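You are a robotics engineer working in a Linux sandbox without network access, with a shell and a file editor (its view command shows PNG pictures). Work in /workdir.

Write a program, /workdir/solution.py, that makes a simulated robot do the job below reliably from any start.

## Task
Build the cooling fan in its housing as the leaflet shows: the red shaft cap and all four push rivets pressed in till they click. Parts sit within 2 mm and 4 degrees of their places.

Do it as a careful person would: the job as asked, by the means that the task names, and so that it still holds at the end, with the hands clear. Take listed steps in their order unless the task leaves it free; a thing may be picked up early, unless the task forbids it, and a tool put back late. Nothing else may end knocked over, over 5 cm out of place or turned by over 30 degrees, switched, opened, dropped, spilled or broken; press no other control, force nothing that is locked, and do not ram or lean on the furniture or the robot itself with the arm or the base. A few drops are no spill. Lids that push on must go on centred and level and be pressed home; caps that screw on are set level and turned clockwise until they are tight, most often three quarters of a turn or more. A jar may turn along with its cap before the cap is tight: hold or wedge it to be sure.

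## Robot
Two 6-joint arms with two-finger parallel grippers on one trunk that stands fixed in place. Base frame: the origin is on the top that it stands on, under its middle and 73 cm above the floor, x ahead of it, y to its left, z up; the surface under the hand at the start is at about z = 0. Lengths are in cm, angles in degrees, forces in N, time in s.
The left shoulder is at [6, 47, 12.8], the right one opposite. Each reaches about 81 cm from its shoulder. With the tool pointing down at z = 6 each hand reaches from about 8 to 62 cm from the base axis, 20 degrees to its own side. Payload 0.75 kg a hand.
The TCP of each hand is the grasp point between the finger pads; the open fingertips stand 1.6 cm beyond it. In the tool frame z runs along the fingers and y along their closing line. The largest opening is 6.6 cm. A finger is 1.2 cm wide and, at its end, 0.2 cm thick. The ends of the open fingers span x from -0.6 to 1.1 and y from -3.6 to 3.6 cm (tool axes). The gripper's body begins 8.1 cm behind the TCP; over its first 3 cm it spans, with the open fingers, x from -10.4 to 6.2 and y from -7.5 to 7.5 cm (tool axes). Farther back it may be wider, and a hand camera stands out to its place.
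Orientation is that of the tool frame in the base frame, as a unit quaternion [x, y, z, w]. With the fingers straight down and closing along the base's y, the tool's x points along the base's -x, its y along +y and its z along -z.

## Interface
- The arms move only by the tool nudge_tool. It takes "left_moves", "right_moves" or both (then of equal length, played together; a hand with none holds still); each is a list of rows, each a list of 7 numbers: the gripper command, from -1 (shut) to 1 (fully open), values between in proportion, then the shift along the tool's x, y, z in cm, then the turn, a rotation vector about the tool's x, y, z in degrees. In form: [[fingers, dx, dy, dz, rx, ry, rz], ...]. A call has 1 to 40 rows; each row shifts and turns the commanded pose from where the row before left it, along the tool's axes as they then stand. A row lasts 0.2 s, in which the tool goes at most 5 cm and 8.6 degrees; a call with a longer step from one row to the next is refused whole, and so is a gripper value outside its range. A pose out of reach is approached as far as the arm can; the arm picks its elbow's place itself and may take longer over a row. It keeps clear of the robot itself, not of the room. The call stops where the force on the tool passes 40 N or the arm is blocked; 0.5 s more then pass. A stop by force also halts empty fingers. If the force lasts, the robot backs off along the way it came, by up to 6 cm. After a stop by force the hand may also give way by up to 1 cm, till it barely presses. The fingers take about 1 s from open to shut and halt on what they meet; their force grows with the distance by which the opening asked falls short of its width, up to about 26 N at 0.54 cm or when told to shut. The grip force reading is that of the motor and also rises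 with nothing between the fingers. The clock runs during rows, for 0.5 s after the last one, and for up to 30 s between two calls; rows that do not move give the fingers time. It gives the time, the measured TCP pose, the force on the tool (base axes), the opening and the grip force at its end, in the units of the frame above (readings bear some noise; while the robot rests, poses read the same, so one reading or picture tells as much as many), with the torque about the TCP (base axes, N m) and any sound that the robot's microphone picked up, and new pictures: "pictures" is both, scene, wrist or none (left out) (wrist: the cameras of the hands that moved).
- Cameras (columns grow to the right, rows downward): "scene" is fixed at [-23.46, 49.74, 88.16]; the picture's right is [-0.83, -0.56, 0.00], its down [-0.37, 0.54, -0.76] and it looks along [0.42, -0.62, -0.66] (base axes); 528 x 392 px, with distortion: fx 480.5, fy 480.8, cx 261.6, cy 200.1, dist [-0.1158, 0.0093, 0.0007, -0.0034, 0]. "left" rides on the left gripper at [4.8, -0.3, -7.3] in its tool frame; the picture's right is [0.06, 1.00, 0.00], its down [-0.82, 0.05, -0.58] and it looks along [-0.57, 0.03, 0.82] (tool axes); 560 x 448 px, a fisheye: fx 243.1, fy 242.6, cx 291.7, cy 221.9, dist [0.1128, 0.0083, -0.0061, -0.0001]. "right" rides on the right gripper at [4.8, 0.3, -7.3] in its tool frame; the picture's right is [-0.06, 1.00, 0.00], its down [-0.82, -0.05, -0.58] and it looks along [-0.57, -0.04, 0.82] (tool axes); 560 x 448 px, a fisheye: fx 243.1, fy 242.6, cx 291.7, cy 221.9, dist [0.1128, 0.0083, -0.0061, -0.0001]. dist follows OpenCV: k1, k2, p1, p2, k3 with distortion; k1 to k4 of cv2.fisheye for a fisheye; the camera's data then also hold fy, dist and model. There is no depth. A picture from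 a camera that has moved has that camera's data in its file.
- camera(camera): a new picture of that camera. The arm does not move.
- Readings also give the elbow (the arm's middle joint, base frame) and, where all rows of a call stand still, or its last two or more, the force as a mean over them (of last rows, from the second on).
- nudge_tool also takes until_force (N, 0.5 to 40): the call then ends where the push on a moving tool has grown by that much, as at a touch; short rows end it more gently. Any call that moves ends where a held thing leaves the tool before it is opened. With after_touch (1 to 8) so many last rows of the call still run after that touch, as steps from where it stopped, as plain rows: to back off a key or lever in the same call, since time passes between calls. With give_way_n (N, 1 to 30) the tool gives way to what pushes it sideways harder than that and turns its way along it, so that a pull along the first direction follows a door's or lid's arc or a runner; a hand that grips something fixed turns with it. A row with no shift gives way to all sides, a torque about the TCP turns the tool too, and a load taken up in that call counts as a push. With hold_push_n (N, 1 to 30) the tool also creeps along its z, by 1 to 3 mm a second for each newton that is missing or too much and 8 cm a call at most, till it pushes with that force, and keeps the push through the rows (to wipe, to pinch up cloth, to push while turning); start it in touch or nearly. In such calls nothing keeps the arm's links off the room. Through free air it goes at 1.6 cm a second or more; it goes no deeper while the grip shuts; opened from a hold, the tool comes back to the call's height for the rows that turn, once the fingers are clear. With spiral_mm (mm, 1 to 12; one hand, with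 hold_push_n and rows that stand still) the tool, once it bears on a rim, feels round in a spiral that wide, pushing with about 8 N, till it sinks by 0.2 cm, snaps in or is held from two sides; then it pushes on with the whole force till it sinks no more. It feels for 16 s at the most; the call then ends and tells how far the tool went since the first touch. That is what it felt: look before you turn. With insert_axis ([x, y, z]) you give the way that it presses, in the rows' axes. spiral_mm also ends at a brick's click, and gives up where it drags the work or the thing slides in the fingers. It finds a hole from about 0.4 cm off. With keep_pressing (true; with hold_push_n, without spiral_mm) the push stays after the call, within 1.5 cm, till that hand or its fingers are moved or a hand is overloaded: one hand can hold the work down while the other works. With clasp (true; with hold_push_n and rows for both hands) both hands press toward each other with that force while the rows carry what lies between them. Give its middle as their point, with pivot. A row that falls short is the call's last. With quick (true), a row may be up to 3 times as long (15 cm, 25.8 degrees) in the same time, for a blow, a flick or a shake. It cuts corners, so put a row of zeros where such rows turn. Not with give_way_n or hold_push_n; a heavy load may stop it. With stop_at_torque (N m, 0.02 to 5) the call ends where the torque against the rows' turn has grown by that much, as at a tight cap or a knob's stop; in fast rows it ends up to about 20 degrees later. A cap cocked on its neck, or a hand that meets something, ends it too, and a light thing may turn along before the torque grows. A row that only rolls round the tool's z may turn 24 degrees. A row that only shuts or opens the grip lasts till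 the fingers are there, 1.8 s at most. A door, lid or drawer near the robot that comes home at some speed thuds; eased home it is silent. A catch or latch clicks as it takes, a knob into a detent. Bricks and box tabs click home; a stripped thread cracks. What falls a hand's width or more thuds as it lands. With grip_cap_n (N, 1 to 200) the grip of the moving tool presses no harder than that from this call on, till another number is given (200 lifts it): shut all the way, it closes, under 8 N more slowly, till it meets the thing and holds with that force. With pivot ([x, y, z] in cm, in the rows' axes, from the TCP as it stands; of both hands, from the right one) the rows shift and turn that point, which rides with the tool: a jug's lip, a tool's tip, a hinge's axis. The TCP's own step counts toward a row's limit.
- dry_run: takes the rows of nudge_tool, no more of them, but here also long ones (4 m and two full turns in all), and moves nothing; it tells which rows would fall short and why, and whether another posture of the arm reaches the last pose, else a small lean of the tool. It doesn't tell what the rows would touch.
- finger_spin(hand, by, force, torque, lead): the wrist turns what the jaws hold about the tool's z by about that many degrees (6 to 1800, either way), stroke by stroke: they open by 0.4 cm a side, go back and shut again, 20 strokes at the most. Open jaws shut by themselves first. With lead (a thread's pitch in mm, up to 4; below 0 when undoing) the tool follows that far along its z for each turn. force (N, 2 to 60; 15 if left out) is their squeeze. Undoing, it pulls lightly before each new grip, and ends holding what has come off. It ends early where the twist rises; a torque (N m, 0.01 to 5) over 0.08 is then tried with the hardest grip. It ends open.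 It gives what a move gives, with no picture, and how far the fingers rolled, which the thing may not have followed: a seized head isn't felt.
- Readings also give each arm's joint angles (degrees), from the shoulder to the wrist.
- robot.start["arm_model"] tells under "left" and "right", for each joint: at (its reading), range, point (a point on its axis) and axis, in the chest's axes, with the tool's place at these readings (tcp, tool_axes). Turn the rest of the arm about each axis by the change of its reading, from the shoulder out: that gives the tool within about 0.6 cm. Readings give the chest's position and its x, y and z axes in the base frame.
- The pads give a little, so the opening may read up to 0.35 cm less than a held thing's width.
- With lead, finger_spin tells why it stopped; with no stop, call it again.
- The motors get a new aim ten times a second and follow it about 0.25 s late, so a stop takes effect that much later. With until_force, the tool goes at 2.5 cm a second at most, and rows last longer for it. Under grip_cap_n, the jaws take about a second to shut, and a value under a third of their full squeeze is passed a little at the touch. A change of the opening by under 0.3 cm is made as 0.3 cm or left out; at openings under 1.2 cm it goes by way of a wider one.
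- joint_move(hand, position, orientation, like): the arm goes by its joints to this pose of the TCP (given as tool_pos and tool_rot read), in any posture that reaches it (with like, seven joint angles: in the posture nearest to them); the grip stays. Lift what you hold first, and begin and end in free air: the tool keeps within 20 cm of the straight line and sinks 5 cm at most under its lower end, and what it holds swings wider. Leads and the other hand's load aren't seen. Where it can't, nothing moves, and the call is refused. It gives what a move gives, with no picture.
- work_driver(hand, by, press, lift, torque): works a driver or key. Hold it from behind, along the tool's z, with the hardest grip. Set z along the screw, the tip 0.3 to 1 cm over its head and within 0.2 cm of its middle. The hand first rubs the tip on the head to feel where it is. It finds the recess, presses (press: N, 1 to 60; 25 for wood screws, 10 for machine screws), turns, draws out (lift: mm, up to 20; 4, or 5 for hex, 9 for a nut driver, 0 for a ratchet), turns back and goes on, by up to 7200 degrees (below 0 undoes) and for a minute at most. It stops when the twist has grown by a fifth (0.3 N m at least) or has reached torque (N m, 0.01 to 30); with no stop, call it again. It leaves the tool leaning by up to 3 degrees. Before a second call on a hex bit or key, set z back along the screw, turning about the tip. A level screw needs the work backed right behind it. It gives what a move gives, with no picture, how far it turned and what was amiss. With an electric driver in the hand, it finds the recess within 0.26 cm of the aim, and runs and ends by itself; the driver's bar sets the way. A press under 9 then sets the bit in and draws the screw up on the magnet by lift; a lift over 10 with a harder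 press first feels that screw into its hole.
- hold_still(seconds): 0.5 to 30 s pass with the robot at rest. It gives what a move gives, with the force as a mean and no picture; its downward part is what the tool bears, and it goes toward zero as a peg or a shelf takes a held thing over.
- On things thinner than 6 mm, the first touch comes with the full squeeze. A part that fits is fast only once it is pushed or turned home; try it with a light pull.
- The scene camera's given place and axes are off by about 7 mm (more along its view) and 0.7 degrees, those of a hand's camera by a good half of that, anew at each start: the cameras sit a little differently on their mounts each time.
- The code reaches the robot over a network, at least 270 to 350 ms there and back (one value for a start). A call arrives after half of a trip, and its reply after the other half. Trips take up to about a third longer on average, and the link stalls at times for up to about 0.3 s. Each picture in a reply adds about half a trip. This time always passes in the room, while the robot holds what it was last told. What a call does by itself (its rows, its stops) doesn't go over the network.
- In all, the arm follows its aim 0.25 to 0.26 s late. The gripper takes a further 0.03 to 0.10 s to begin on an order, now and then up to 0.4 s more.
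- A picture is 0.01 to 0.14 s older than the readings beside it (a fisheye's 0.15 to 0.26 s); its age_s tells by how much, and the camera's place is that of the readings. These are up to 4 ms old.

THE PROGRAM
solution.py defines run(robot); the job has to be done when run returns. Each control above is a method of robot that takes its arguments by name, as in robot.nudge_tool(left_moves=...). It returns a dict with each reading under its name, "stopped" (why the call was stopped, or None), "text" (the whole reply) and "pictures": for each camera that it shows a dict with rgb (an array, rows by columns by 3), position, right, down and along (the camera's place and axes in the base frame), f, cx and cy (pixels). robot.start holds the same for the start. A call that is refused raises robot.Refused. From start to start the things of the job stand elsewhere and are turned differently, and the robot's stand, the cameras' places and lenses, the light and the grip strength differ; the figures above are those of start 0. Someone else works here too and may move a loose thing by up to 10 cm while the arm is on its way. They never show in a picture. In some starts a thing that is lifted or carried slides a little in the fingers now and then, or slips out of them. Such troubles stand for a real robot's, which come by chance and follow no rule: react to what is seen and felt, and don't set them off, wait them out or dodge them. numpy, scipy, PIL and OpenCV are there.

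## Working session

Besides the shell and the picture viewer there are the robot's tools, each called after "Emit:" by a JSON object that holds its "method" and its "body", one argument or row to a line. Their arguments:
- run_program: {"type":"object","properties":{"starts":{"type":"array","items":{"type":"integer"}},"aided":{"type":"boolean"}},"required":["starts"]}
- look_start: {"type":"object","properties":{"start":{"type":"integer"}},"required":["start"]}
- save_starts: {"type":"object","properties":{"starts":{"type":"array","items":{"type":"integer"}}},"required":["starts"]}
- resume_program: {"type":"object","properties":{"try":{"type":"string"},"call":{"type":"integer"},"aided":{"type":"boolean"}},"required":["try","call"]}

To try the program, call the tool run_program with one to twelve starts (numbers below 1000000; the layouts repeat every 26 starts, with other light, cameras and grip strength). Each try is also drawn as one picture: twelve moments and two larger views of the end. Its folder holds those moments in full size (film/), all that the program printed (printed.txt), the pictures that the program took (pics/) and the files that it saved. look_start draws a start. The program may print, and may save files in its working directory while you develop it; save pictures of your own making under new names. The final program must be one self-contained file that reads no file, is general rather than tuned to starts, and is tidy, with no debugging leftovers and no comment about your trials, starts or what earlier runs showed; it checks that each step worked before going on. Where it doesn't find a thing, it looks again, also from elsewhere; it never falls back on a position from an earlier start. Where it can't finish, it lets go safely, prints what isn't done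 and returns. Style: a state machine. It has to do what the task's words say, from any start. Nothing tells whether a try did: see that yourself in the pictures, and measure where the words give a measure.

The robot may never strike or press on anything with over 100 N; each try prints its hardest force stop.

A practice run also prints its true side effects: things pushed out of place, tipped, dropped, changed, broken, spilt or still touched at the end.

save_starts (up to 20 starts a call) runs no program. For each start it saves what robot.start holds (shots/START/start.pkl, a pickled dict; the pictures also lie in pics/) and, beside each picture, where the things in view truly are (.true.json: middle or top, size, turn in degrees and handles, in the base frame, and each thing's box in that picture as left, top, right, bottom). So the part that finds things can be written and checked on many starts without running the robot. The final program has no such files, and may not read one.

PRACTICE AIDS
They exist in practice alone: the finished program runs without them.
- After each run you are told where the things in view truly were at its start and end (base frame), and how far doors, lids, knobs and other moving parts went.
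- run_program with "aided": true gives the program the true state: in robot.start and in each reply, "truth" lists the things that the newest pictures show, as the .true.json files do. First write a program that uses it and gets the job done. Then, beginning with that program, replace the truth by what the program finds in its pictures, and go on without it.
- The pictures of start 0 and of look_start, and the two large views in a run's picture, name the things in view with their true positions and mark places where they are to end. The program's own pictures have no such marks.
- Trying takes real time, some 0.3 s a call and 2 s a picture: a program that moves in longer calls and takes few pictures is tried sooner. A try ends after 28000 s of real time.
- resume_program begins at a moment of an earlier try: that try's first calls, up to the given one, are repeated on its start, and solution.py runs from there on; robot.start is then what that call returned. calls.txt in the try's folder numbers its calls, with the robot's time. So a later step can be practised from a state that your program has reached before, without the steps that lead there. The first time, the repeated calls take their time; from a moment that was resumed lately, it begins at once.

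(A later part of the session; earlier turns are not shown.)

```bash
cd /workdir; python dev/summ.py 023 | grep -v TROUBLE| cut -c1-330; grep -h opened runs/023_*/out.txt | cut -c1-120; grep -B14 -A26 "fell short" runs/023_start73/out.txt | grep -v "   T " | cut -c1-140
```

```text
023_start6 END 1478 cpu 440 Not done: 1 of the 4 push rivets. {'SURVEY': 17, 'CALIBRATE': 2, 'SEEK': 30, 'ALIGN': 8, 'PUSH_HOME': 1, 'RECOVER': 13} snap 9,12,9,6 a_cap 0.91 a_gua 0.90 a_riv 0.36 a_rot 0.89 c_cap 1.00 c_gua 0.85 c_hea 0.75 c_hub 0.90 fan 0.78 fanN 17.00 held 0.54
     heard s CARRY:thud PUSH_HOME:snap s s
       dry_run: right hand would fall short: row 3, 4, 5 (row 3: the arm would meet the robot's body; short by 0.5 cm and 0.0 degrees; no clear posture reaches the last pose from here)
       dry_run: right hand would fall short: row 3, 4 (row 3: the arm would meet the robot's body; short by 1.7 cm and 0.0 degrees; no clear posture reaches the last pose from here)
       dry_run: right hand would fall short: row 20, 21 (row 20: the arm would meet the robot's body; short by 0.7 cm and 0.0 degrees; no clear posture reaches the last pose from here)
       dry_run: right hand would fall short: row 26 (row 26: the arm would meet the robot's body; short by 2.7 cm and 0.0 degrees; no clear posture reaches the last pose from here)
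       dry_run: right hand would fall short: row 17 (row 17: the arm would meet the robot's body; short by 0.7 cm and 0.0 degrees; no clear posture reaches the last pose from here; it does with the tool turned by [-1
       dry_run: right hand would fall short: row 21 (row 21: the arm would meet the robot's body; short by 0.8 cm and 0.0 degrees; no clear posture reaches the last pose from here; it does with the tool turned by [-1
       dry_run: right hand would fall short: row 2, 3, 4 (row 2: the arm would meet the robot's body; short by 0.3 cm and 1.0 degrees; no clear posture reaches the last pose from here; it does with the tool turned by
       dry_run: right hand would fall short: row 2, 3, 4 (row 2: the arm would meet the robot's body; short by 0.3 cm and 1.0 degrees; no clear posture reaches the last pose from here; it does with the tool turned by
       dry_run: right hand would fall short: row 5, 6, 7, 8 (row 5: the arm would meet the robot's body; short by 0.4 cm and 2.0 degrees; no clear posture reaches the last pose from here)
       dry_run: right hand would fall short: row 6, 7, 8 (row 6: the arm would meet the robot's body; short by 0.8 cm and 4.0 degrees; no clear posture reaches the last pose from here)
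       dry_run: right hand would fall short: row 13 (row 13: the arm would meet the robot's body; short by 0.8 cm and 1.0 degrees; no clear posture reaches the last pose from here; it does with the tool turned by [-1
       dry_run: right hand would fall short: row 13 (row 13: the arm would meet the robot's body; short by 0.7 cm and 0.0 degrees; no clear posture reaches the last pose from here; it does with the tool turned by [-1
       dry_run: right hand would fall short: row 3, 4 (row 3: the arm would meet the robot's body; short by 1.2 cm and 0.0 degrees; no clear posture reaches the last pose from here; it does with the tool turned by [-
       dry_run: right hand would fall short: row 3, 4 (row 3: the arm would meet the robot's body; short by 0.4 cm and 0.0 degrees; no clear posture reaches the last pose from here; it does with the tool turned by [-
       dry_run: right hand would fall short: row 5, 6, 7 (row 5: the arm would meet the robot's body; short by 1.1 cm and 5.0 degrees; no clear posture reaches the last pose from here)
       dry_run: right hand would fall short: row 5, 6, 7 (row 5: the arm would meet the robot's body; short by 0.4 cm and 2.0 degrees; no clear posture reaches the last pose from here)
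       dry_run: right hand would fall short: row 16, 17 (row 16: the arm would meet the robot's body; short by 0.5 cm and 0.0 degrees; no clear posture reaches the last pose from here)
       dry_run: right hand would fall short: row 21 (row 21: the arm would meet the robot's body; short by 2.6 cm and 0.0 degrees; no clear posture reaches the last pose from here)
       dry_run: right hand would fall short: row 22 (row 22: the arm would meet the robot's body; short by 0.8 cm and 0.0 degrees; no clear posture reaches the last pose from here; it does with the tool turned by [-1
       dry_run: right hand would fall short: row 26 (row 26: the arm would meet the robot's body; short by 0.6 cm and 0.0 degrees; no clear posture reaches the last pose from here; it does with the tool turned by [-1
       dry_run: right hand would fall short: row 15, 16 (row 15: the arm would meet the robot's body; short by 0.4 cm and 0.0 degrees; no clear posture reaches the last pose from here)
       dry_run: right hand would fall short: row 20 (row 20: the arm would meet the robot's body; short by 2.5 cm and 0.0 degrees; no clear posture reaches the last pose from here)
       dry_run: right hand would fall short: row 11 (row 11: the arm would meet the robot's body; short by 1.6 cm and 0.0 degrees; no clear posture reaches the last pose from here; it does with the tool turned by [-1
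       dry_run: right hand would fall short: row 15 (row 15: the arm would meet the robot's body; short by 1.6 cm and 0.0 degrees; no clear posture reaches the last pose from here; it does with the tool turned by [-1
       dry_run: right hand would fall short: row 3, 4, 5, 6 (row 3: the arm would meet the robot's body; short by 0.4 cm and 2.0 degrees; no clear posture reaches the last pose from here)
       dry_run: right hand would fall short: row 4, 5, 6 (row 4: the arm would meet the robot's body; short by 0.8 cm and 3.0 degrees; no clear posture reaches the last pose from here)
       dry_run: right hand would fall short: row 5, 6, 7 (row 5: the arm would meet the robot's body; short by 1.1 cm and 6.0 degrees; no clear posture reaches the last pose from here; it does with the tool turned by
       dry_run: right hand would fall short: row 6, 7 (row 6: the arm would meet the robot's body; short by 1.2 cm and 6.0 degrees; no clear posture reaches the last pose from here; it does with the tool turned by [-
       dry_run: right hand would fall short: row 2, 3, 4 (row 2: the arm would meet the robot's body; short by 0.3 cm and 0.0 degrees; no clear posture reaches the last pose from here)
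       dry_run: right hand would fall short: row 3, 4 (row 3: the arm would meet the robot's body; short by 1.8 cm and 0.0 degrees; no clear posture reaches the last pose from here)
       dry_run: right hand would fall short: row 3, 4, 5, 6 (row 3: the arm would meet the robot's body; short by 0.2 cm and 6.0 degrees; no clear posture reaches the last pose from here; it does with the tool turned
       dry_run: right hand would fall short: row 3, 4, 5, 6 (row 3: the arm would meet the robot's body; short by 0.2 cm and 6.0 degrees; no clear posture reaches the last pose from here; it does with the tool turned
       dry_run: right hand would fall short: row 32 (row 32: the arm would meet the robot's body; short by 0.8 cm and 0.0 degrees; no clear posture reaches the last pose from here; it does with the tool turned by [-1
       dry_run: right hand would fall short: row 36 (row 36: the arm would meet the robot's body; short by 0.9 cm and 0.0 degrees; no clear posture reaches the last pose from here; it does with the tool turned by [-1
       dry_run: right hand would fall short: row 4, 5, 6, 7, 8, 9, 10, 11, 12 (row 4: the arm would meet the robot's body; short by 0.5 cm and 4.0 degrees; no clear posture reaches the last pose from here)
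       dry_run: right hand would fall short: row 7, 8 (row 7: the arm would meet the robot's body; short by 1.3 cm and 5.0 degrees; no clear posture reaches the last pose from here)
       dry_run: right hand would fall short: row 8 (row 8: the arm would meet the robot's body; short by 1.1 cm and 0.0 degrees; no clear posture reaches the last pose from here)
       dry_run: right hand would fall short: row 11 (row 11: the arm would meet the robot's body; short by 1.2 cm and 0.0 degrees; no clear posture reaches the last pose from here)
       dry_run: right hand would fall short: row 15 (row 15: the arm would meet the robot's body; short by 0.9 cm and 0.0 degrees; no clear posture reaches the last pose from here)
       dry_run: right hand would fall short: row 3, 4 (row 3: the arm would meet the robot's body; short by 0.8 cm and 0.0 degrees; no clear posture reaches the last pose from here)
       dry_run: right hand would fall short: row 4 (row 4: the arm would meet the robot's body; short by 1.1 cm and 0.0 degrees; no clear posture reaches the last pose from here)
       dry_run: right hand would fall short: row 6, 7 (row 6: the arm would meet the robot's body; short by 0.8 cm and 2.0 degrees; no clear posture reaches the last pose from here)
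       dry_run: right hand would fall short: row 7 (row 7: the arm would meet the robot's body; short by 1.2 cm and 0.0 degrees; no clear posture reaches the last pose from here)
023_start36 END 420 cpu 51 The fan is built. {'SEEK': 1} snap 9,12,6,6,6 a_cap 0.98 a_gua 0.91 a_riv 0.81 a_rot 0.08 c_cap 1.00 c_gua 0.84 c_hea 0.71 c_hub 0.93 fan 0.67 fanN 19.00 held 0.62
     heard s s s s s
023_start69 END 548 cpu 160 The fan is built. {'SURVEY': 2, 'SEEK': 2, 'ALIGN': 9, 'RECOVER': 1} snap 9,12,12,6,6 a_cap 1.00 a_gua 0.13 a_riv 0.71 a_rot 0.92 c_cap 0.98 c_gua 0.84 c_hea 0.29 c_hub 0.95 fan 0.36 fanN 8.00 held 0.72
     heard s s s s s
023_start73 END 450 cpu 47 The fan is built. {'SEEK': 1, 'RECOVER': 2} snap 12,12,9,6,6 a_cap 0.95 a_gua 0.89 a_riv 0.80 a_rot 0.20 c_cap 0.98 c_gua 0.83 c_hea 0.75 c_hub 0.95 fan 0.76 fanN 13.00 held 0.58
     heard s s s s s
  opened 128 [ 0.05  0.07 -0.22] [-0.    0.    0.16] [-3.7, -5.7, -0.2]
  opened 163 [-0.04 -0.03  0.02] [-0.09  0.07 -0.  ] [1.2, 1.7, -1.6]
  opened 198 [-0.11 -0.14 -0.31] [-0.14  0.21  0.01] [5.5, 7.4, 0.6]
  opened 263 [0.17 0.21 0.21] [ 0.57 -0.85  0.49] [2.0, 3.2, -1.4]
  opened 317 [ 0.1  -0.11 -0.15] [-0.57 -0.52 -0.06] [0.1, 3.8, 15.7]
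  opened 376 [-0.21 -0.01 -0.19] [ 0.37  0.45 -0.68] [2.5, 2.2, 15.1]
  opened 416 [0.21 0.04 0.18] [-0.11 -0.67  0.29] [0.8, 0.7, -1.4]
  opened 133 [ 0.09  0.12 -0.12] [ 0.29 -0.15  0.01] [-1.2, -0.8, 2.2]
  opened 184 [0.15 0.14 0.24] [ 0.35 -0.22 -0.06] [-1.9, -2.8, -1.0]
  opened 217 [ 0.02  0.02 -0.3 ] [ 0.    0.   -0.09] [0.6, 1.4, 4.7]
  opened 340 [-0.3   0.03 -0.  ] [-0.39  0.31  0.01] [7.0, 5.5, 34.9]
  opened 393 [ 0.03 -0.25 -0.14] [-0.28  0.32 -0.43] [2.0, 0.5, 14.6]
  opened 494 [ 0.17 -0.09 -0.05] [-0.18 -0.32  0.01] [2.7, 5.2, 11.9] stops so far: 1, the hardest at 43 N
  opened 98 [-0.03 -0.06 -0.01] [-0.18  0.18 -0.  ] [-2.6, -4.1, -0.3]
  opened 138 [ 0.07 -0.03  0.03] [-0.06 -0.16  0.09] [0.0, 0.8, 1.5]
  opened 203 [0.01 0.03 0.  ] [-0.01 -0.11  0.  ] [2.2, 5.3, 0.1]
  opened 260 [ 0.08 -0.03 -0.  ] [-0.07 -0.15 -0.01] [2.5, 1.0, 1.4]
  opened 293 [0.1  0.07 0.1 ] [-0.06 -0.27  0.33] [-1.5, -0.1, -2.0]
  opened 423 [ 0.14 -0.13 -0.01] [-0.29 -0.24  0.03] [-1.5, 4.1, 19.5]
  opened 483 [ 0.06 -0.14 -0.14] [-0.37 -0.19  0.06] [0.7, 0.7, 13.5]
  opened 544 [-0.03  0.12  0.12] [ 0.28  0.3  -0.18] [0.2, -0.7, -1.4]
  opened 125 [-0.    0.    0.01] [0. 0. 0.] [0.0, 0.3, 0.2]
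  opened 167 [0.05 0.16 0.02] [ 0.32 -0.17  0.08] [1.2, 2.2, -1.2]
  opened 206 [ 0.   -0.01  0.  ] [ 0. -0. -0.] [0.1, 1.7, 1.1]
  opened 264 [0.14 0.08 0.16] [-0.06 -0.42  0.45] [0.0, 2.5, -1.3]
  opened 325 [ 0.01 -0.01 -0.01] [ 0. -0. -0.] [0.8, 1.7, 0.7]
  opened 391 [ 0.26 -0.73 -0.64] [-1.45 -0.54  0.31] [0.5, 0.4, 10.8] stops so far: 1, the hardest at 56 N
  opened 445 [0.12 0.07 0.13] [-0.08 -0.46  0.58] [0.6, -0.2, -2.3] stops so far: 1, the hardest at 56 N
314 INSERT push rivet t=558
  lower 315 1.10 [ 0.08 -0.    1.03] [0.0, 1.5, 1.7]
  lower 316 0.80 [0.07 0.   0.84] [0.6, -0.3, 2.1]
  lower 317 0.50 [0.1  0.03 0.69] [0.7, 0.0, 3.2]
  lower 318 0.20 [0.16 0.07 0.54] [0.8, -1.1, 3.9]
  lower 319 -0.10 [0.14 0.09 0.14] [1.2, 0.5, 3.8]
319 PRESS push rivet t=564
  bear 3 [0.15 0.09 0.12] [2.9, 5.1, 8.0]
  bear 6 [0.11 0.06 0.12] [2.3, 3.5, 11.9]
  HEARD 322 PRESS snap
  bear 9 [-0.04 -0.01  0.07] [3.7, 0.6, 13.0] heard: snap
322 RELEASE push rivet t=569
  !! TROUBLE 323 a move fell short | width 1.89 | []
323 RECOVER push rivet t=570
324 RELEASE push rivet t=572
  opened 325 [ 0.01 -0.01 -0.01] [ 0. -0. -0.] [0.8, 1.7, 0.7]
326 CHECK push rivet t=575
  fit_fan 327 138 0.72 [ 0.03 -0.2  -0.11 -0.17 -0.06  1.47]
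  search 327 head_edges 20 0.83 at [31.18  4.6   4.23] d [-0.08  0.01  0.31  0.04  0.13 -0.  ]
327 CHOOSE push rivet t=576
327 APPROACH push rivet t=576
  go 331 [75. 41. 72. 23. 84. 48.] cost 1.92/1.92 miss [-1.57 -0.36 -1.97]
  search 332 rivet_edges 48 0.81 at [11.54  0.44  0.93] tilt 90 d [ 0.05 -0.06  0.27] flat
332 APPROACH push rivet t=590
  go 334 [75. 32. 85. 21. 68. 49.] cost 1.49/1.49 miss [-1.02 -0.4  -2.33]
334 GRASP push rivet t=592
  down 335 [-0.91 -0.06 -1.59] [-0.3, -6.9, 6.1]
  down 336 [-0.9  -0.07 -1.59] [-1.9, -5.3, 6.3]
  down 337 [-0.9  -0.08 -1.59] [-4.0, -2.6, 5.5]
  down 338 [-0.9  -0.07 -1.6 ] [-3.4, -4.0, 6.9]
  down 339 [-0.89 -0.07 -1.6 ] [-2.7, -2.4, 5.4]
  down 340 [-0.89 -0.08 -1.6 ] [-3.6, -3.5, 5.4]
  settled 6 [-0.89 -0.08 -1.6 ] [ 1.59 -0.47 -1.32]
  down 341 [-0.91 -0.06 -1.  ] [-3.0, -6.5, 12.4]
  down 342 [-0.92 -0.03 -0.49] [-3.7, -12.5, 20.2]
  down 343 [-0.92 -0.02 -0.19] [-4.5, -14.4, 23.3]
  down 344 [-0.91 -0.03 -0.19] [-3.0, -12.8, 22.5]
  down 345 [-0.92 -0.02 -0.19] [-4.8, -15.1, 23.3]
```

```bash
cd /workdir && ls && ls runs | tail -20 && wc -l src/*.py
```

```text
build.py
builds
dev
pics
runs
shots
solution.py
src
start0
survey.py
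021_start38
021_start41
021_start43
021_start44
021_start46
021_start47
021_start49
021_start51
022_start59
022_start60
022_start62
022_start64
022_start68
022_start69
022_start72
022_start73
023_start36
023_start6
023_start69
023_start73
   160 src/10_geometry.py
   218 src/20_picture.py
   217 src/30_models.py
    86 src/40_calibration.py
   145 src/50_hand.py
   128 src/60_room.py
   194 src/70_plan.py
   240 src/75_parts.py
   711 src/80_job.py
  2099 total
```

```bash
cd /workdir && cat src/50_hand.py
```

```text
# ---------------------------------------------------------------------------
# Moving the right hand
# ---------------------------------------------------------------------------

FRICTION_PLAY = np.array([0.27, 0.63, 0.52, 0.15, 0.15, 0.25])     # degrees that a joint trails its aim
SAG_AT_REST = np.array([0.0, 0.3, -0.62, 0.0, 0.0, 0.0])
SAG_PER_LEVER = np.array([0.0, 0.027, 0.0, 0.06, 0.03, 0.0])       # degrees for each cm of the hand's lever
JOINT_STIFFNESS = np.array([43.0, 265.0, 227.0, 10.4, 37.1, 10.4])  # N m / rad
HAND_MASS_CENTRE = np.array([0.0, 0.0, -12.0])
MAX_ROWS = 40


class Trouble(Exception):
    """A step cannot go on as planned."""


def read_pose(reply):
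    return pose(Rotation.from_quat(reply["right_tool_rot"]).as_matrix(), reply["right_tool_pos"])


class Hand:
    """Takes the hand to true poses, allowing for the joints' friction, sag and reading errors."""

    def __init__(self, robot):
        start = robot.start
        self.robot = robot
        self.arm = Arm(start["chest position"]
                       + np.array(start["arm_model"]["right"]["point"][1]) @ np.array(start["chest axes"]))
        camera = View(start["pictures"]["right"], FULL_OPENING).read_pose
        self.calibration = Calibration(self.arm, inverse(read_pose(start)) @ camera)
        self.opening = FULL_OPENING
        self.extra_trail = np.zeros((2, 6))
        self.clicks = self.pops = 0             # how often a part has been heard to go home, and to come loose
        self._note(start)
        self.aim = self.joints

    def _note(self, reply):
        self.reply = reply
        self.joints = self.arm.joints(read_pose(reply))
        self.width = reply["right_grip_width"]
        self.support = reply["right_ft_force"][2]
        heard = str(reply.get("heard"))
        self.clicks += heard.count("snap") + heard.count("click")
        self.pops += heard.count("pop")

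    @property
    def tool(self):
        return self.calibration.tool(self.joints)

    def _trail(self, joints, sense):
        """By how much the aims must lead joints that turn in this sense (-1 to 1 each)."""
        lever = np.degrees(self.arm.jacobian(joints, HAND_MASS_CENTRE)[2])
        learnt = self.extra_trail[0] * (1 - sense) / 2 + self.extra_trail[1] * (1 + sense) / 2
        return SAG_AT_REST + SAG_PER_LEVER * lever + FRICTION_PLAY * sense + learnt

    def _rows(self, aims):
        tools = [self.arm.tool(aim) for aim in (self.aim, *aims)]
        steps = [inverse(before) @ after for before, after in zip(tools, tools[1:])]
        fingers = float(np.clip(2 * self.opening / FULL_OPENING - 1, -1, 1))
        return [[fingers, *step[:3, 3].tolist(), *rotation_vector(step[:3, :3]).tolist()] for step in steps]

    def _subdivided(self, start, path, pace):
        """The path in steps of at most pace cm and 2 * pace degrees."""
        steps = []
        for before, after in zip((start, *path), path):
            rate = self.arm.jacobian((before + after) / 2) @ (after - before)
            count = int(max(np.linalg.norm(rate[:3]), np.linalg.norm(rate[3:]) / 2,
                            np.abs(after - before).max() / 3) / pace) + 1
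            steps.extend(np.linspace(before, after, count + 1)[1:])
        return np.array(steps)

    def _send(self, aims, pictures="none", **options):
        aims = self._subdivided(self.aim, aims, 3.6)
        for first in range(0, len(aims), MAX_ROWS):
            part = aims[first:first + MAX_ROWS]
            self._note(self.robot.nudge_tool(right_moves=self._rows(part), pictures=pictures, **options))
            self.aim = part[-1]
            if self.reply["stopped"] or "short by" in self.reply["text"]:
                self.aim = self.joints
                raise Trouble(self.reply["stopped"] or "a move fell short")

    def take_aim(self):
        """Tell the arm, in free air, an aim that is known in the base frame; rows only shift that aim."""
        aim = self.joints + self._trail(self.joints, np.zeros(6))
        tool = self.arm.tool(aim)
        self._note(self.robot.joint_move(hand="right", position=tool[:3, 3].tolist(),
                                         orientation=Rotation.from_matrix(tool[:3, :3]).as_quat().tolist()))
        self.aim = aim

    def _aims(self, path, pace):
        path = self._subdivided(self.joints, path, pace)
        senses = np.clip(np.diff(path, axis=0, prepend=[self.joints]) / 0.04, -1, 1)
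        return np.array([joints + self._trail(joints, sense) for joints, sense in zip(path, senses)]), senses[-1]

    def can_follow(self, path):
        """Whether the robot lets the arm go along this path of joint readings."""
        aims = self._aims(path, 3.0)[0]
        sample = aims[np.unique(np.linspace(0, len(aims) - 1, MAX_ROWS).round().astype(int))]
        return "fall short" not in self.robot.dry_run(right_moves=self._rows(sample))["text"]

    def follow(self, path, pace=3.0, free=True):
        """Go along a path of joint readings; a move through free air refines the friction estimate."""
        aims, sense = self._aims(path, pace)
        self._send([*aims, aims[-1]])
        if free:
            miss = np.clip(path[-1] - self.joints, -0.5, 0.5)
            self.extra_trail += miss * np.array([0.4 - 0.2 * sense, 0.4 + 0.2 * sense]) * np.abs(sense)
            self.extra_trail = np.clip(self.extra_trail, -0.6, 0.6)

    def line(self, start, target):
        """Joint readings along the straight line between two true poses."""
        step = difference(target, start)
        count = int(np.linalg.norm(step[:3]) / 1.5 + np.linalg.norm(step[3:]) / 5) + 1
        path = self.calibration.joints(np.array([displaced(start, step * (k + 1) / count) for k in range(count)]))
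        if np.isnan(path).any():
            raise Trouble("a pose is out of reach")
        return path

    def glide(self, target, pace=1.0, free=True):
        self.follow(self.line(self.tool, target), pace, free)

    def settle(self, target, point=TIP, aside=0.06, upright=0.15, tries=6):
        """Correct the pose until a point that rides with the tool is where the target puts it."""
        for _ in range(tries):
            miss = carry(target, point) - carry(self.tool, point)
            askew = np.linalg.norm(difference(target, self.tool)[3:]) > 0.8
            if not askew and np.linalg.norm(miss[:2]) < aside and abs(miss[2]) < upright:
                break
            self.glide(target if askew else shift(*miss * [1, 1, abs(miss[2]) > upright / 2]) @ self.tool)

    def bear(self, start, force, point):
        """Add a downward force (N) at a point to the aim start, with nothing sideways."""
        torques = -force * np.degrees(self.arm.jacobian(self.joints, point)[2]) / 100
        aim = start + np.degrees(torques / JOINT_STIFFNESS)
        self._send([*np.linspace(self.aim, aim, 5)[1:], aim])

    def grip(self, opening):
        self.opening = opening
        self._send([self.aim] * 2)

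    def look(self):
        self._send([self.aim], pictures="wrist")
        return self.calibration.place(View(self.reply["pictures"]["right"], max(self.width, 0)))
```

```bash
cd /workdir && sed -n 1,360p src/80_job.py
```

```text
# ---------------------------------------------------------------------------
# The job, as a state machine
# ---------------------------------------------------------------------------

LOOKOUTS = [(15, 27, -22), (60, 27, -22), (72, 38, 0), (42, 38, 0),     # the arm's swing, its reach, the hand's lean
            (10, 38, 0), (25, 48, 15), (50, 48, 15), (72, 48, 15)]
LOOKOUT_HEIGHT = 22.0
HOVER = 3.0
SIGHTINGS = 9
PATIENCE = 120                              # states that may pass without a part being fitted
SURE = 0.7                                  # the share of matching edges from which a find is beyond doubt
CRAMPED = 5.0                               # the cost of a grip from which it is worth making room
MOST_SLIDE = 4.2
NUDGES = [(0, 0), (0, 0), (0.13, 0), (-0.13, 0), (0, 0.13), (0, -0.13)]


class State(Enum):
    PREPARE = auto()        # move the left hand out of the way
    LEARN_FINGERS = auto()  # find the right hand's fingers in its camera
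    SURVEY = auto()         # look over the table and find the housing
    CALIBRATE = auto()      # look at the housing from all round, to learn the arm's errors
    REVISIT = auto()        # look at the housing closely again
    MAP = auto()            # find the loose parts and whatever is in the way
    CHOOSE = auto()         # take up the leaflet's next step
    SEEK = auto()           # look from all round where a part may have fallen or been moved to
    APPROACH = auto()       # hover over the part and see exactly how it lies
    SLIDE_FAN = auto()      # draw the fan away from a part that has fallen too close to it
    GRASP = auto()
    SET_DOWN = auto()       # lay the part where it can be taken again in a better grip
    CARRY = auto()
    ALIGN = auto()
    INSERT = auto()
    PRESS = auto()          # press the held part until it clicks
    RELEASE = auto()
    CHECK = auto()          # see that the part sits in the fan
    PUSH_HOME = auto()      # press a part that has not clicked with the shut fingertips
    RECOVER = auto()
    FINISH = auto()
    DONE = auto()


class Job:
    def __init__(self, robot):
        self.robot = robot
        self.hand = Hand(robot)
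        self.calibration = self.hand.calibration
        self.shoulder = self.hand.arm.shoulder
        self.structure = [post(np.eye(4), 5, 100), post(shift(*self.shoulder[:2]), 11, 10),
                          Solid(shift(y=self.shoulder[1] - SIDE_ROOM - 50), 500, 50, 100)]
        self.views = []
        self.boards = []
        self.boxes = []
        self.loose = []
        self.fitted = []
        self.silent = []                        # fitted parts that no push has made click
        self.empty_holes = list(HOLES)
        self.fan = None                         # the housing's pose
        self.fan_lost = False
        self.slid = np.zeros(3)                 # how far the hand has slid it
        self.slide = None
        self.thing = None                       # the part at hand
        self.grip = None
        self.held = None                        # its pose in the tool frame
        self.seat = None                        # its pose to be, in the housing's frame
        self.goal = None                        # the tool's pose that puts it there
        self.last_seen = None                   # where it was when it got lost
        self.leads = []                         # places where it may be
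        self.empty_places = deque(maxlen=8)
        self.failed_grips = deque(maxlen=8)
        self.effort = self.rounds = self.tries = self.looks = self.pushes = 0

    def run(self):
        state = State.PREPARE
        while state is not State.DONE:
            self.effort += 1
            if self.effort > PATIENCE and (self.held is None or state is State.RECOVER):
                state = State.FINISH
            try:
                state = getattr(self, state.name.lower())()
            except (Trouble, self.robot.Refused, ValueError) as trouble:
                print(f"{state.name}: {trouble}")
                state = State.RECOVER

    # ----- what is known -----

    @property
    def part(self):
        return STEPS[len(self.fitted)] if len(self.fitted) < len(STEPS) else None

    @property
    def calibrated(self):
        return len(self.calibration.sightings) >= SIGHTINGS

    @property
    def fan_edges(self):
        return guarded_edges if GUARD in self.fitted else frame_edges if self.fitted else housing_edges

    @property
    def clicked(self):
        """Whether the part at hand has been heard to go home, and all those before it are still home."""
        return self.hand.clicks - self.hand.pops > sum(part.small for part in self.fitted) - len(self.silent)

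    @property
    def holding(self):
        return self.held is not None and self.hand.width > ANY_WIDTH[0]

    @property
    def nose(self):
        """The held part's leading point, in the tool frame."""
        return carry(self.held, Z * self.part.outline[:, 2].min())

    @property
    def filled_holes(self):
        return [hole for hole in HOLES if hole not in self.empty_holes]

    def fan_solids(self):
        if self.fan is None:
            return []
        if self.fan_lost:
            return [post(self.fan, 19, GUARD_SEAT + KNOB_TOP)]
        cylinders = [(0, 0, SHANK_RADIUS, SHAFT_TOP)]
        cylinders += [(x, y, radius, part.seat + top) for part in self.fitted[:3] for x, y, radius, _, top in part.body]
        cylinders += [(*hole, FLANGE_RADIUS, RIVET_SEAT + HEAD_TOP) for hole in self.filled_holes]
        return [Solid(self.fan, HOUSING_HALF, HOUSING_HALF, HOUSING_TOP, bore=BORE_RADIUS),
                *(post(self.fan @ shift(x, y), radius, top) for x, y, radius, top in cylinders)]

    def solids(self, fan=True):
        """Everything on the table but the part at hand; a leaflet not yet found is put right behind the housing."""
        boards = self.boards or ([] if self.fan is None else [board(shift(self.fan[0, 3] + 8, self.fan[1, 3]))])
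        loose = [solid for thing in self.loose if thing is not self.thing for solid in thing.solids()]
        return self.structure + boards + self.boxes + loose + (self.fan_solids() if fan else [])

    def screens(self):
        """The solids that are tall and full enough to hide a part."""
        return self.boards + [box for box in self.boxes if box.top > SLAB_TOP] + self.fan_solids()[:1]

    def supports(self):
        """The solids that a part may come to lie on."""
        return [solid for solid in self.solids() if solid not in self.structure + self.boards]

    def load(self):
        """Points on the outside of the held part, in the tool frame."""
        return None if self.held is None else carry(self.held, self.part.outline[::2])

    def height_over_goal(self):
        return (carry(self.hand.tool, self.nose) - carry(self.goal, self.nose))[2]

    def seat_of(self, where):
        """The seat that the part stands in at this pose, if any."""
        part, local = self.part, inverse(self.fan) @ where
        angle = min(part.seat_turns, key=lambda angle: abs(wrapped(angle - heading(local[:3, 0]))))
        seat = min((placed(*middle, part.seat, angle) for middle in (HOLES if part is RIVET else [(0, 0)])),
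                   key=lambda seat: apart(seat, local))
        off = np.array([apart(seat, local), local[2, 3] - part.seat, angle_between(local[:3, 2], Z)])
        square = part is not GUARD or angle_between(local[:3, 0], seat[:3, 0]) < 2
        return seat if square and (off < part.seating).all() else None

    def is_fitted_rivet(self, where):
        middle = carry(inverse(self.fan) @ where, Z * RIVET.middle)
        return any(np.linalg.norm(middle - [*hole, RIVET_SEAT + RIVET.middle]) < 0.9 for hole in self.filled_holes)

    def note_fitted(self):
        if self.part is RIVET:
            self.empty_holes.remove(tuple(self.seat[:2, 3]))
        self.fitted.append(self.part)
        self.effort, self.pushes, self.leads, self.last_seen = 0, 0, [], None
        return State.CHOOSE

    def note_lost(self, where):
        self.last_seen = where
        self.leads.insert(0, where)
        return State.SEEK

    # ----- moving -----

    def awkwardness(self, tools, opening, solids, wanted, load=None):
        return awkwardness(self.calibration, tools, opening, solids, wanted, load)

    def detour(self, tools):
        return np.nan_to_num(np.linalg.norm(self.calibration.joints(tools) - self.hand.joints, axis=-1)) / 400

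    def grip_costs(self, grips):
        """What each grip costs: by its kind, for want of room, and for being like one that has failed."""
        middle = carry(self.thing.pose, Z * self.part.middle)
        solids = [solid for solid in self.solids()      # but for low ones that it lies among, like the blades
                  if solid.distance(middle) > 0.2 or not 0 < solid.top < 3]
        tools, openings = np.array([grip.tool for grip in grips]), np.array([grip.opening for grip in grips])
        costs = np.array([grip.cost for grip in grips])
        for failed in self.failed_grips:
            costs += 2 * np.exp(-(((tools - failed)[:, :3] * [3, 3, 3, 0.5]) ** 2).sum((1, 2)))
        for opening, height in product(set(openings), (0, HOVER)):
            chosen = openings == opening
            costs[chosen] += self.awkwardness(shift(z=height) @ tools[chosen], opening, solids, 1.0)
        return costs

    def freeing_slide(self, grips, cost):
        """A short slide of the fan that leaves clearly more room for these grips, if there is one."""
        fan, best = self.fan, None
        if not (self.fitted and self.thing.flat and self.fan_solids()[0].distance(self.thing.place[:3, 3]) < 4):
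            return None
        walls = carry(fan, np.vstack([HOUSING_FEET[:, POINT], *(np.array([[*hole, 0]]) * 1.15 for hole in HOLES)]) + Z)
        solids = self.solids(fan=False) + self.thing.solids()
        needed = np.minimum([solid.distance(walls).min() - 0.05 for solid in solids], 0.4)
        for angle, length in product(range(-195, -74, 15), (2, 3, 4)):
            step = length * turn(Z * angle)[:3, 0]
            swept = walls + np.linspace(0, step, 4)[:, None]
            if np.linalg.norm(self.slid + step) < MOST_SLIDE and all(
                    solid.distance(swept).min() > least for solid, least in zip(solids, needed)):
                self.fan = shift(*step) @ fan
                eased = self.grip_costs(grips).min() + length / 4
                cost, best = (eased, step) if eased < cost - (2 if best is None else 0) else (cost, best)
        self.fan = fan
        return best

    def travel(self, tools, costs, avoid=()):
        """Go to the cheapest of these poses that the arm can get to; its index."""
        hand = self.hand
        solids = [*self.solids(), CLUTTER, *avoid, *(self.thing.solids() if self.thing in self.loose else [])]
        for index in np.argsort(costs)[:min(np.isfinite(costs).sum(), 12)]:
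            end = self.calibration.joints(tools[index])
            for path in islice(routes(self.calibration, hand.joints, end, hand.opening, solids, self.load()), 2):
                if hand.can_follow(path):
                    hand.follow(path, 2.5)
                    return index
        raise Trouble("there is no clear way to go")

    def go_to_lookout(self, swing, reach, lean):
        tool = tool_at([reach, 0, LOOKOUT_HEIGHT], 0, lean)
        self.travel([placed(*self.shoulder[:2], 0, swing - less) @ tool for less in (0, 4, 8)], np.arange(3))

    def lift(self, rise=HOVER):
        """Raise the hand straight up, or, at the end of its reach, up and inward."""
        try:
            path = self.hand.line(self.hand.tool, shift(z=rise) @ self.hand.tool)
        except Trouble:
            path = [raised(self.calibration, self.hand.joints, carry(self.hand.tool, TIP)[2] + rise, 0.8)]
        self.hand.follow(np.array(path), 1.0)

    def close_on(self, grip):
        """Go down into a grip and shut the fingers; the tool's pose as they began to shut."""
        hand, target = self.hand, grip.tool
        if hand.opening != grip.opening:
            hand.grip(grip.opening)
        hand.settle(shift(z=1.4) @ target, aside=0.1, upright=0.3)
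        for height in (0.8, 0.3):
            hand.glide(shift(z=height) @ target)
            if (carry(hand.tool, TIP) - carry(target, TIP))[2] > height + 0.35 and hand.support > 5:
                raise Trouble("the fingers have met something on their way down")
        hand.settle(target, aside=0.08, upright=0.1, tries=3)
        tool = hand.tool
        hand.grip(0)
        if not grip.widths[0] < hand.width < grip.widths[1]:
            hand.grip(grip.opening)
            raise Trouble("the fingers have missed their hold")
        return tool

    def let_down(self, goal, heights):
        """Lower the held part by steps, but not on once it has met something."""
        self.goal = goal
        for height in heights:
            self.hand.glide(shift(z=height) @ goal, free=False)
            if self.clicked or self.height_over_goal() > height + 0.4:
                break

    def press_until_click(self, point, forces):
        start, clicks = self.hand.aim, self.hand.clicks
        for force in forces:
            if self.clicked or self.hand.clicks > clicks:
                break
            self.hand.bear(start, force, point)

    def push_on(self, top):
        """Press on the top of a part with the shut fingertips."""
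        options = np.array(list(product(range(0, 360, 15), (0, 8, -8))))
        tools = np.array([tool_at(top, yaw, lean) for yaw, lean in options])
        costs = self.awkwardness(tools, 0, self.solids(fan=False), 1) + self.detour(tools) + np.abs(options[:, 1]) / 8
        self.hand.grip(0)
        target = tools[self.travel(shift(z=HOVER) @ tools, costs)]
        self.hand.settle(shift(z=1.3) @ target)
        for height in (0.8, 0.5, 0.2, -0.1):
            self.hand.glide(shift(z=height) @ target, free=False)
            if (carry(self.hand.tool, TIP) - top)[2] > height + 0.2 and self.hand.support > 5:
                break
        self.press_until_click(TIP, (4, 8, 12, 16, 20, 25, 30, 35))
        self.lift()

    # ----- looking -----

    def look_wide(self):
        if self.hand.opening != FULL_OPENING:
            self.hand.grip(FULL_OPENING)
        return self.hand.look()

    def look_round(self, place):
        """Views of a place, each from a posture as unlike the earlier ones as the arm allows."""
        self.rounds += 1
        tools = np.array([tool_at([*place[:2, 3], 2.5], yaw + 7 * self.rounds, lean) @ shift(*TIP - [1.5, 0, 10.5])
                          for yaw in range(0, 360, 20) for lean in (-35, -20, 0, 20, 35)])
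        costs = self.awkwardness(tools, FULL_OPENING, self.solids() + [CLUTTER], 3)
        postures = np.nan_to_num(self.calibration.joints(tools)) * [1, 1, 1, 1.5, 1, 0.6]
        novelty, visited = 100 - np.abs(postures[:, [3, 5]]).sum(1), []
        while np.isfinite(costs).any():
            visited.append(postures[self.travel(tools, costs - novelty / 25, [post(levelled(place), 9, 8)])])
            novelty = np.linalg.norm(postures[:, None] - visited, axis=2).min(1)
            self.views.append(self.look_wide())
            yield self.views[-1]

    def look_over(self, place):
        """Views that between them show all round a place, behind the housing's walls too."""
        self.rounds += 1
        place, steps = placed(*place[:2, 3], 0, 7 * self.rounds), np.arange(-9, 9.1, 0.75)
        points = carry(place, lattice(steps, steps, [0.6, 2.8, 4.4, 5.6]))
        points = points[np.abs(drop(points, self.supports()) - 0.6) < 0.35]
        tools = place @ np.array([tool_at([x, y, 11], yaw, lean) for x, y, yaw, lean
                                  in product(steps[::6], steps[::6], range(0, 360, 30), (-35, -15, 10))])
        costs = self.awkwardness(tools, FULL_OPENING, self.solids() + [CLUTTER], 3)
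        tools, costs = tools[np.isfinite(costs)], costs[np.isfinite(costs)]
        if not len(tools):
            return
        view, shown = self.calibration.place(copy(self.views[0])), []
        eyes = (tools @ self.calibration.mount)[:, :3, 3]
        for tool, eye in zip(tools, eyes):
            view.camera = tool @ self.calibration.mount
            nearness = np.minimum(20 / np.linalg.norm(points - eye, axis=1), 1)
            shown.append(in_sight(view, points, self.screens()) * nearness ** 3)
        shown = np.array(shown)
        worth = np.exp(-((points - place[:3, 3])[:, :2] ** 2).sum(1) / 100) / (shown.mean(0) + 0.05)
        while True:
            gains = shown @ worth
            best = self.travel(tools, costs - 8 * gains / (gains.max() + 1e-9), [post(place, 12, 7)])
            worth *= 1 - 0.5 * shown[best]
            costs += 4 * np.exp(-((eyes - eyes[best]) ** 2).sum(1) / 16)
            yield self.look_wide()

    def find_fan(self, views):
        """Search the views for the housing, by whatever has been put into it last."""
        feature, radius, around, z = (("blueness", 5.0, 7.5, 4.5) if GUARD in self.fitted else
                                      ("darkness", 4.5, 6.5, 2.5) if self.fitted else ("redness", 2.2, 3.5, 0.8))
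        plan = Plan(views, self.shoulder, z)
        spots = plan.spots(getattr(plan, feature), radius, around, self.structure, 8)
        count, window, spread = 1, 30, (2, 2, 2, 4, 4, 10)
        if self.calibrated:
            spots, count, window, spread = [self.fan[:2, 3], *spots], 2, 16, (1, 1, 0.15, 0.5, 0.5, 10)
        before = 0 if self.fan is None else heading(self.fan[:3, 0])
        fits = [search(best_views(views, np.r_[spot, 3], count), self.fan_edges,
                       [placed(*spot, 0, before + angle) for angle in range(-42, 46, 6)],
                       window, spread, (6, 4, 3, 2, 2)) for spot in spots]
        fits = [fit for fit in fits if fit.good(0.6, 80)]
        if fits:
            self.fan, self.fan_lost = levelled(best_fit(fits).pose), False
        return bool(fits)

    def fit_fan(self, view, model):
        """The fan's pose near where it was last seen; it takes many edges to show that it has shifted."""
        guesses = [self.fan @ turn(Z * angle) for angle in (-2, 0, 2)]
        stayed, shifted = (fit_pose([view], model, start, (0.2, 0.2, 0.1, 0.25, 0.25, 0.7), (3, 2, 2), self.fan)
                           for start in (self.fan, *best_guesses(view, model, guesses, 10, 1)))
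        return shifted if shifted.matched > stayed.matched + 10 else stayed
```

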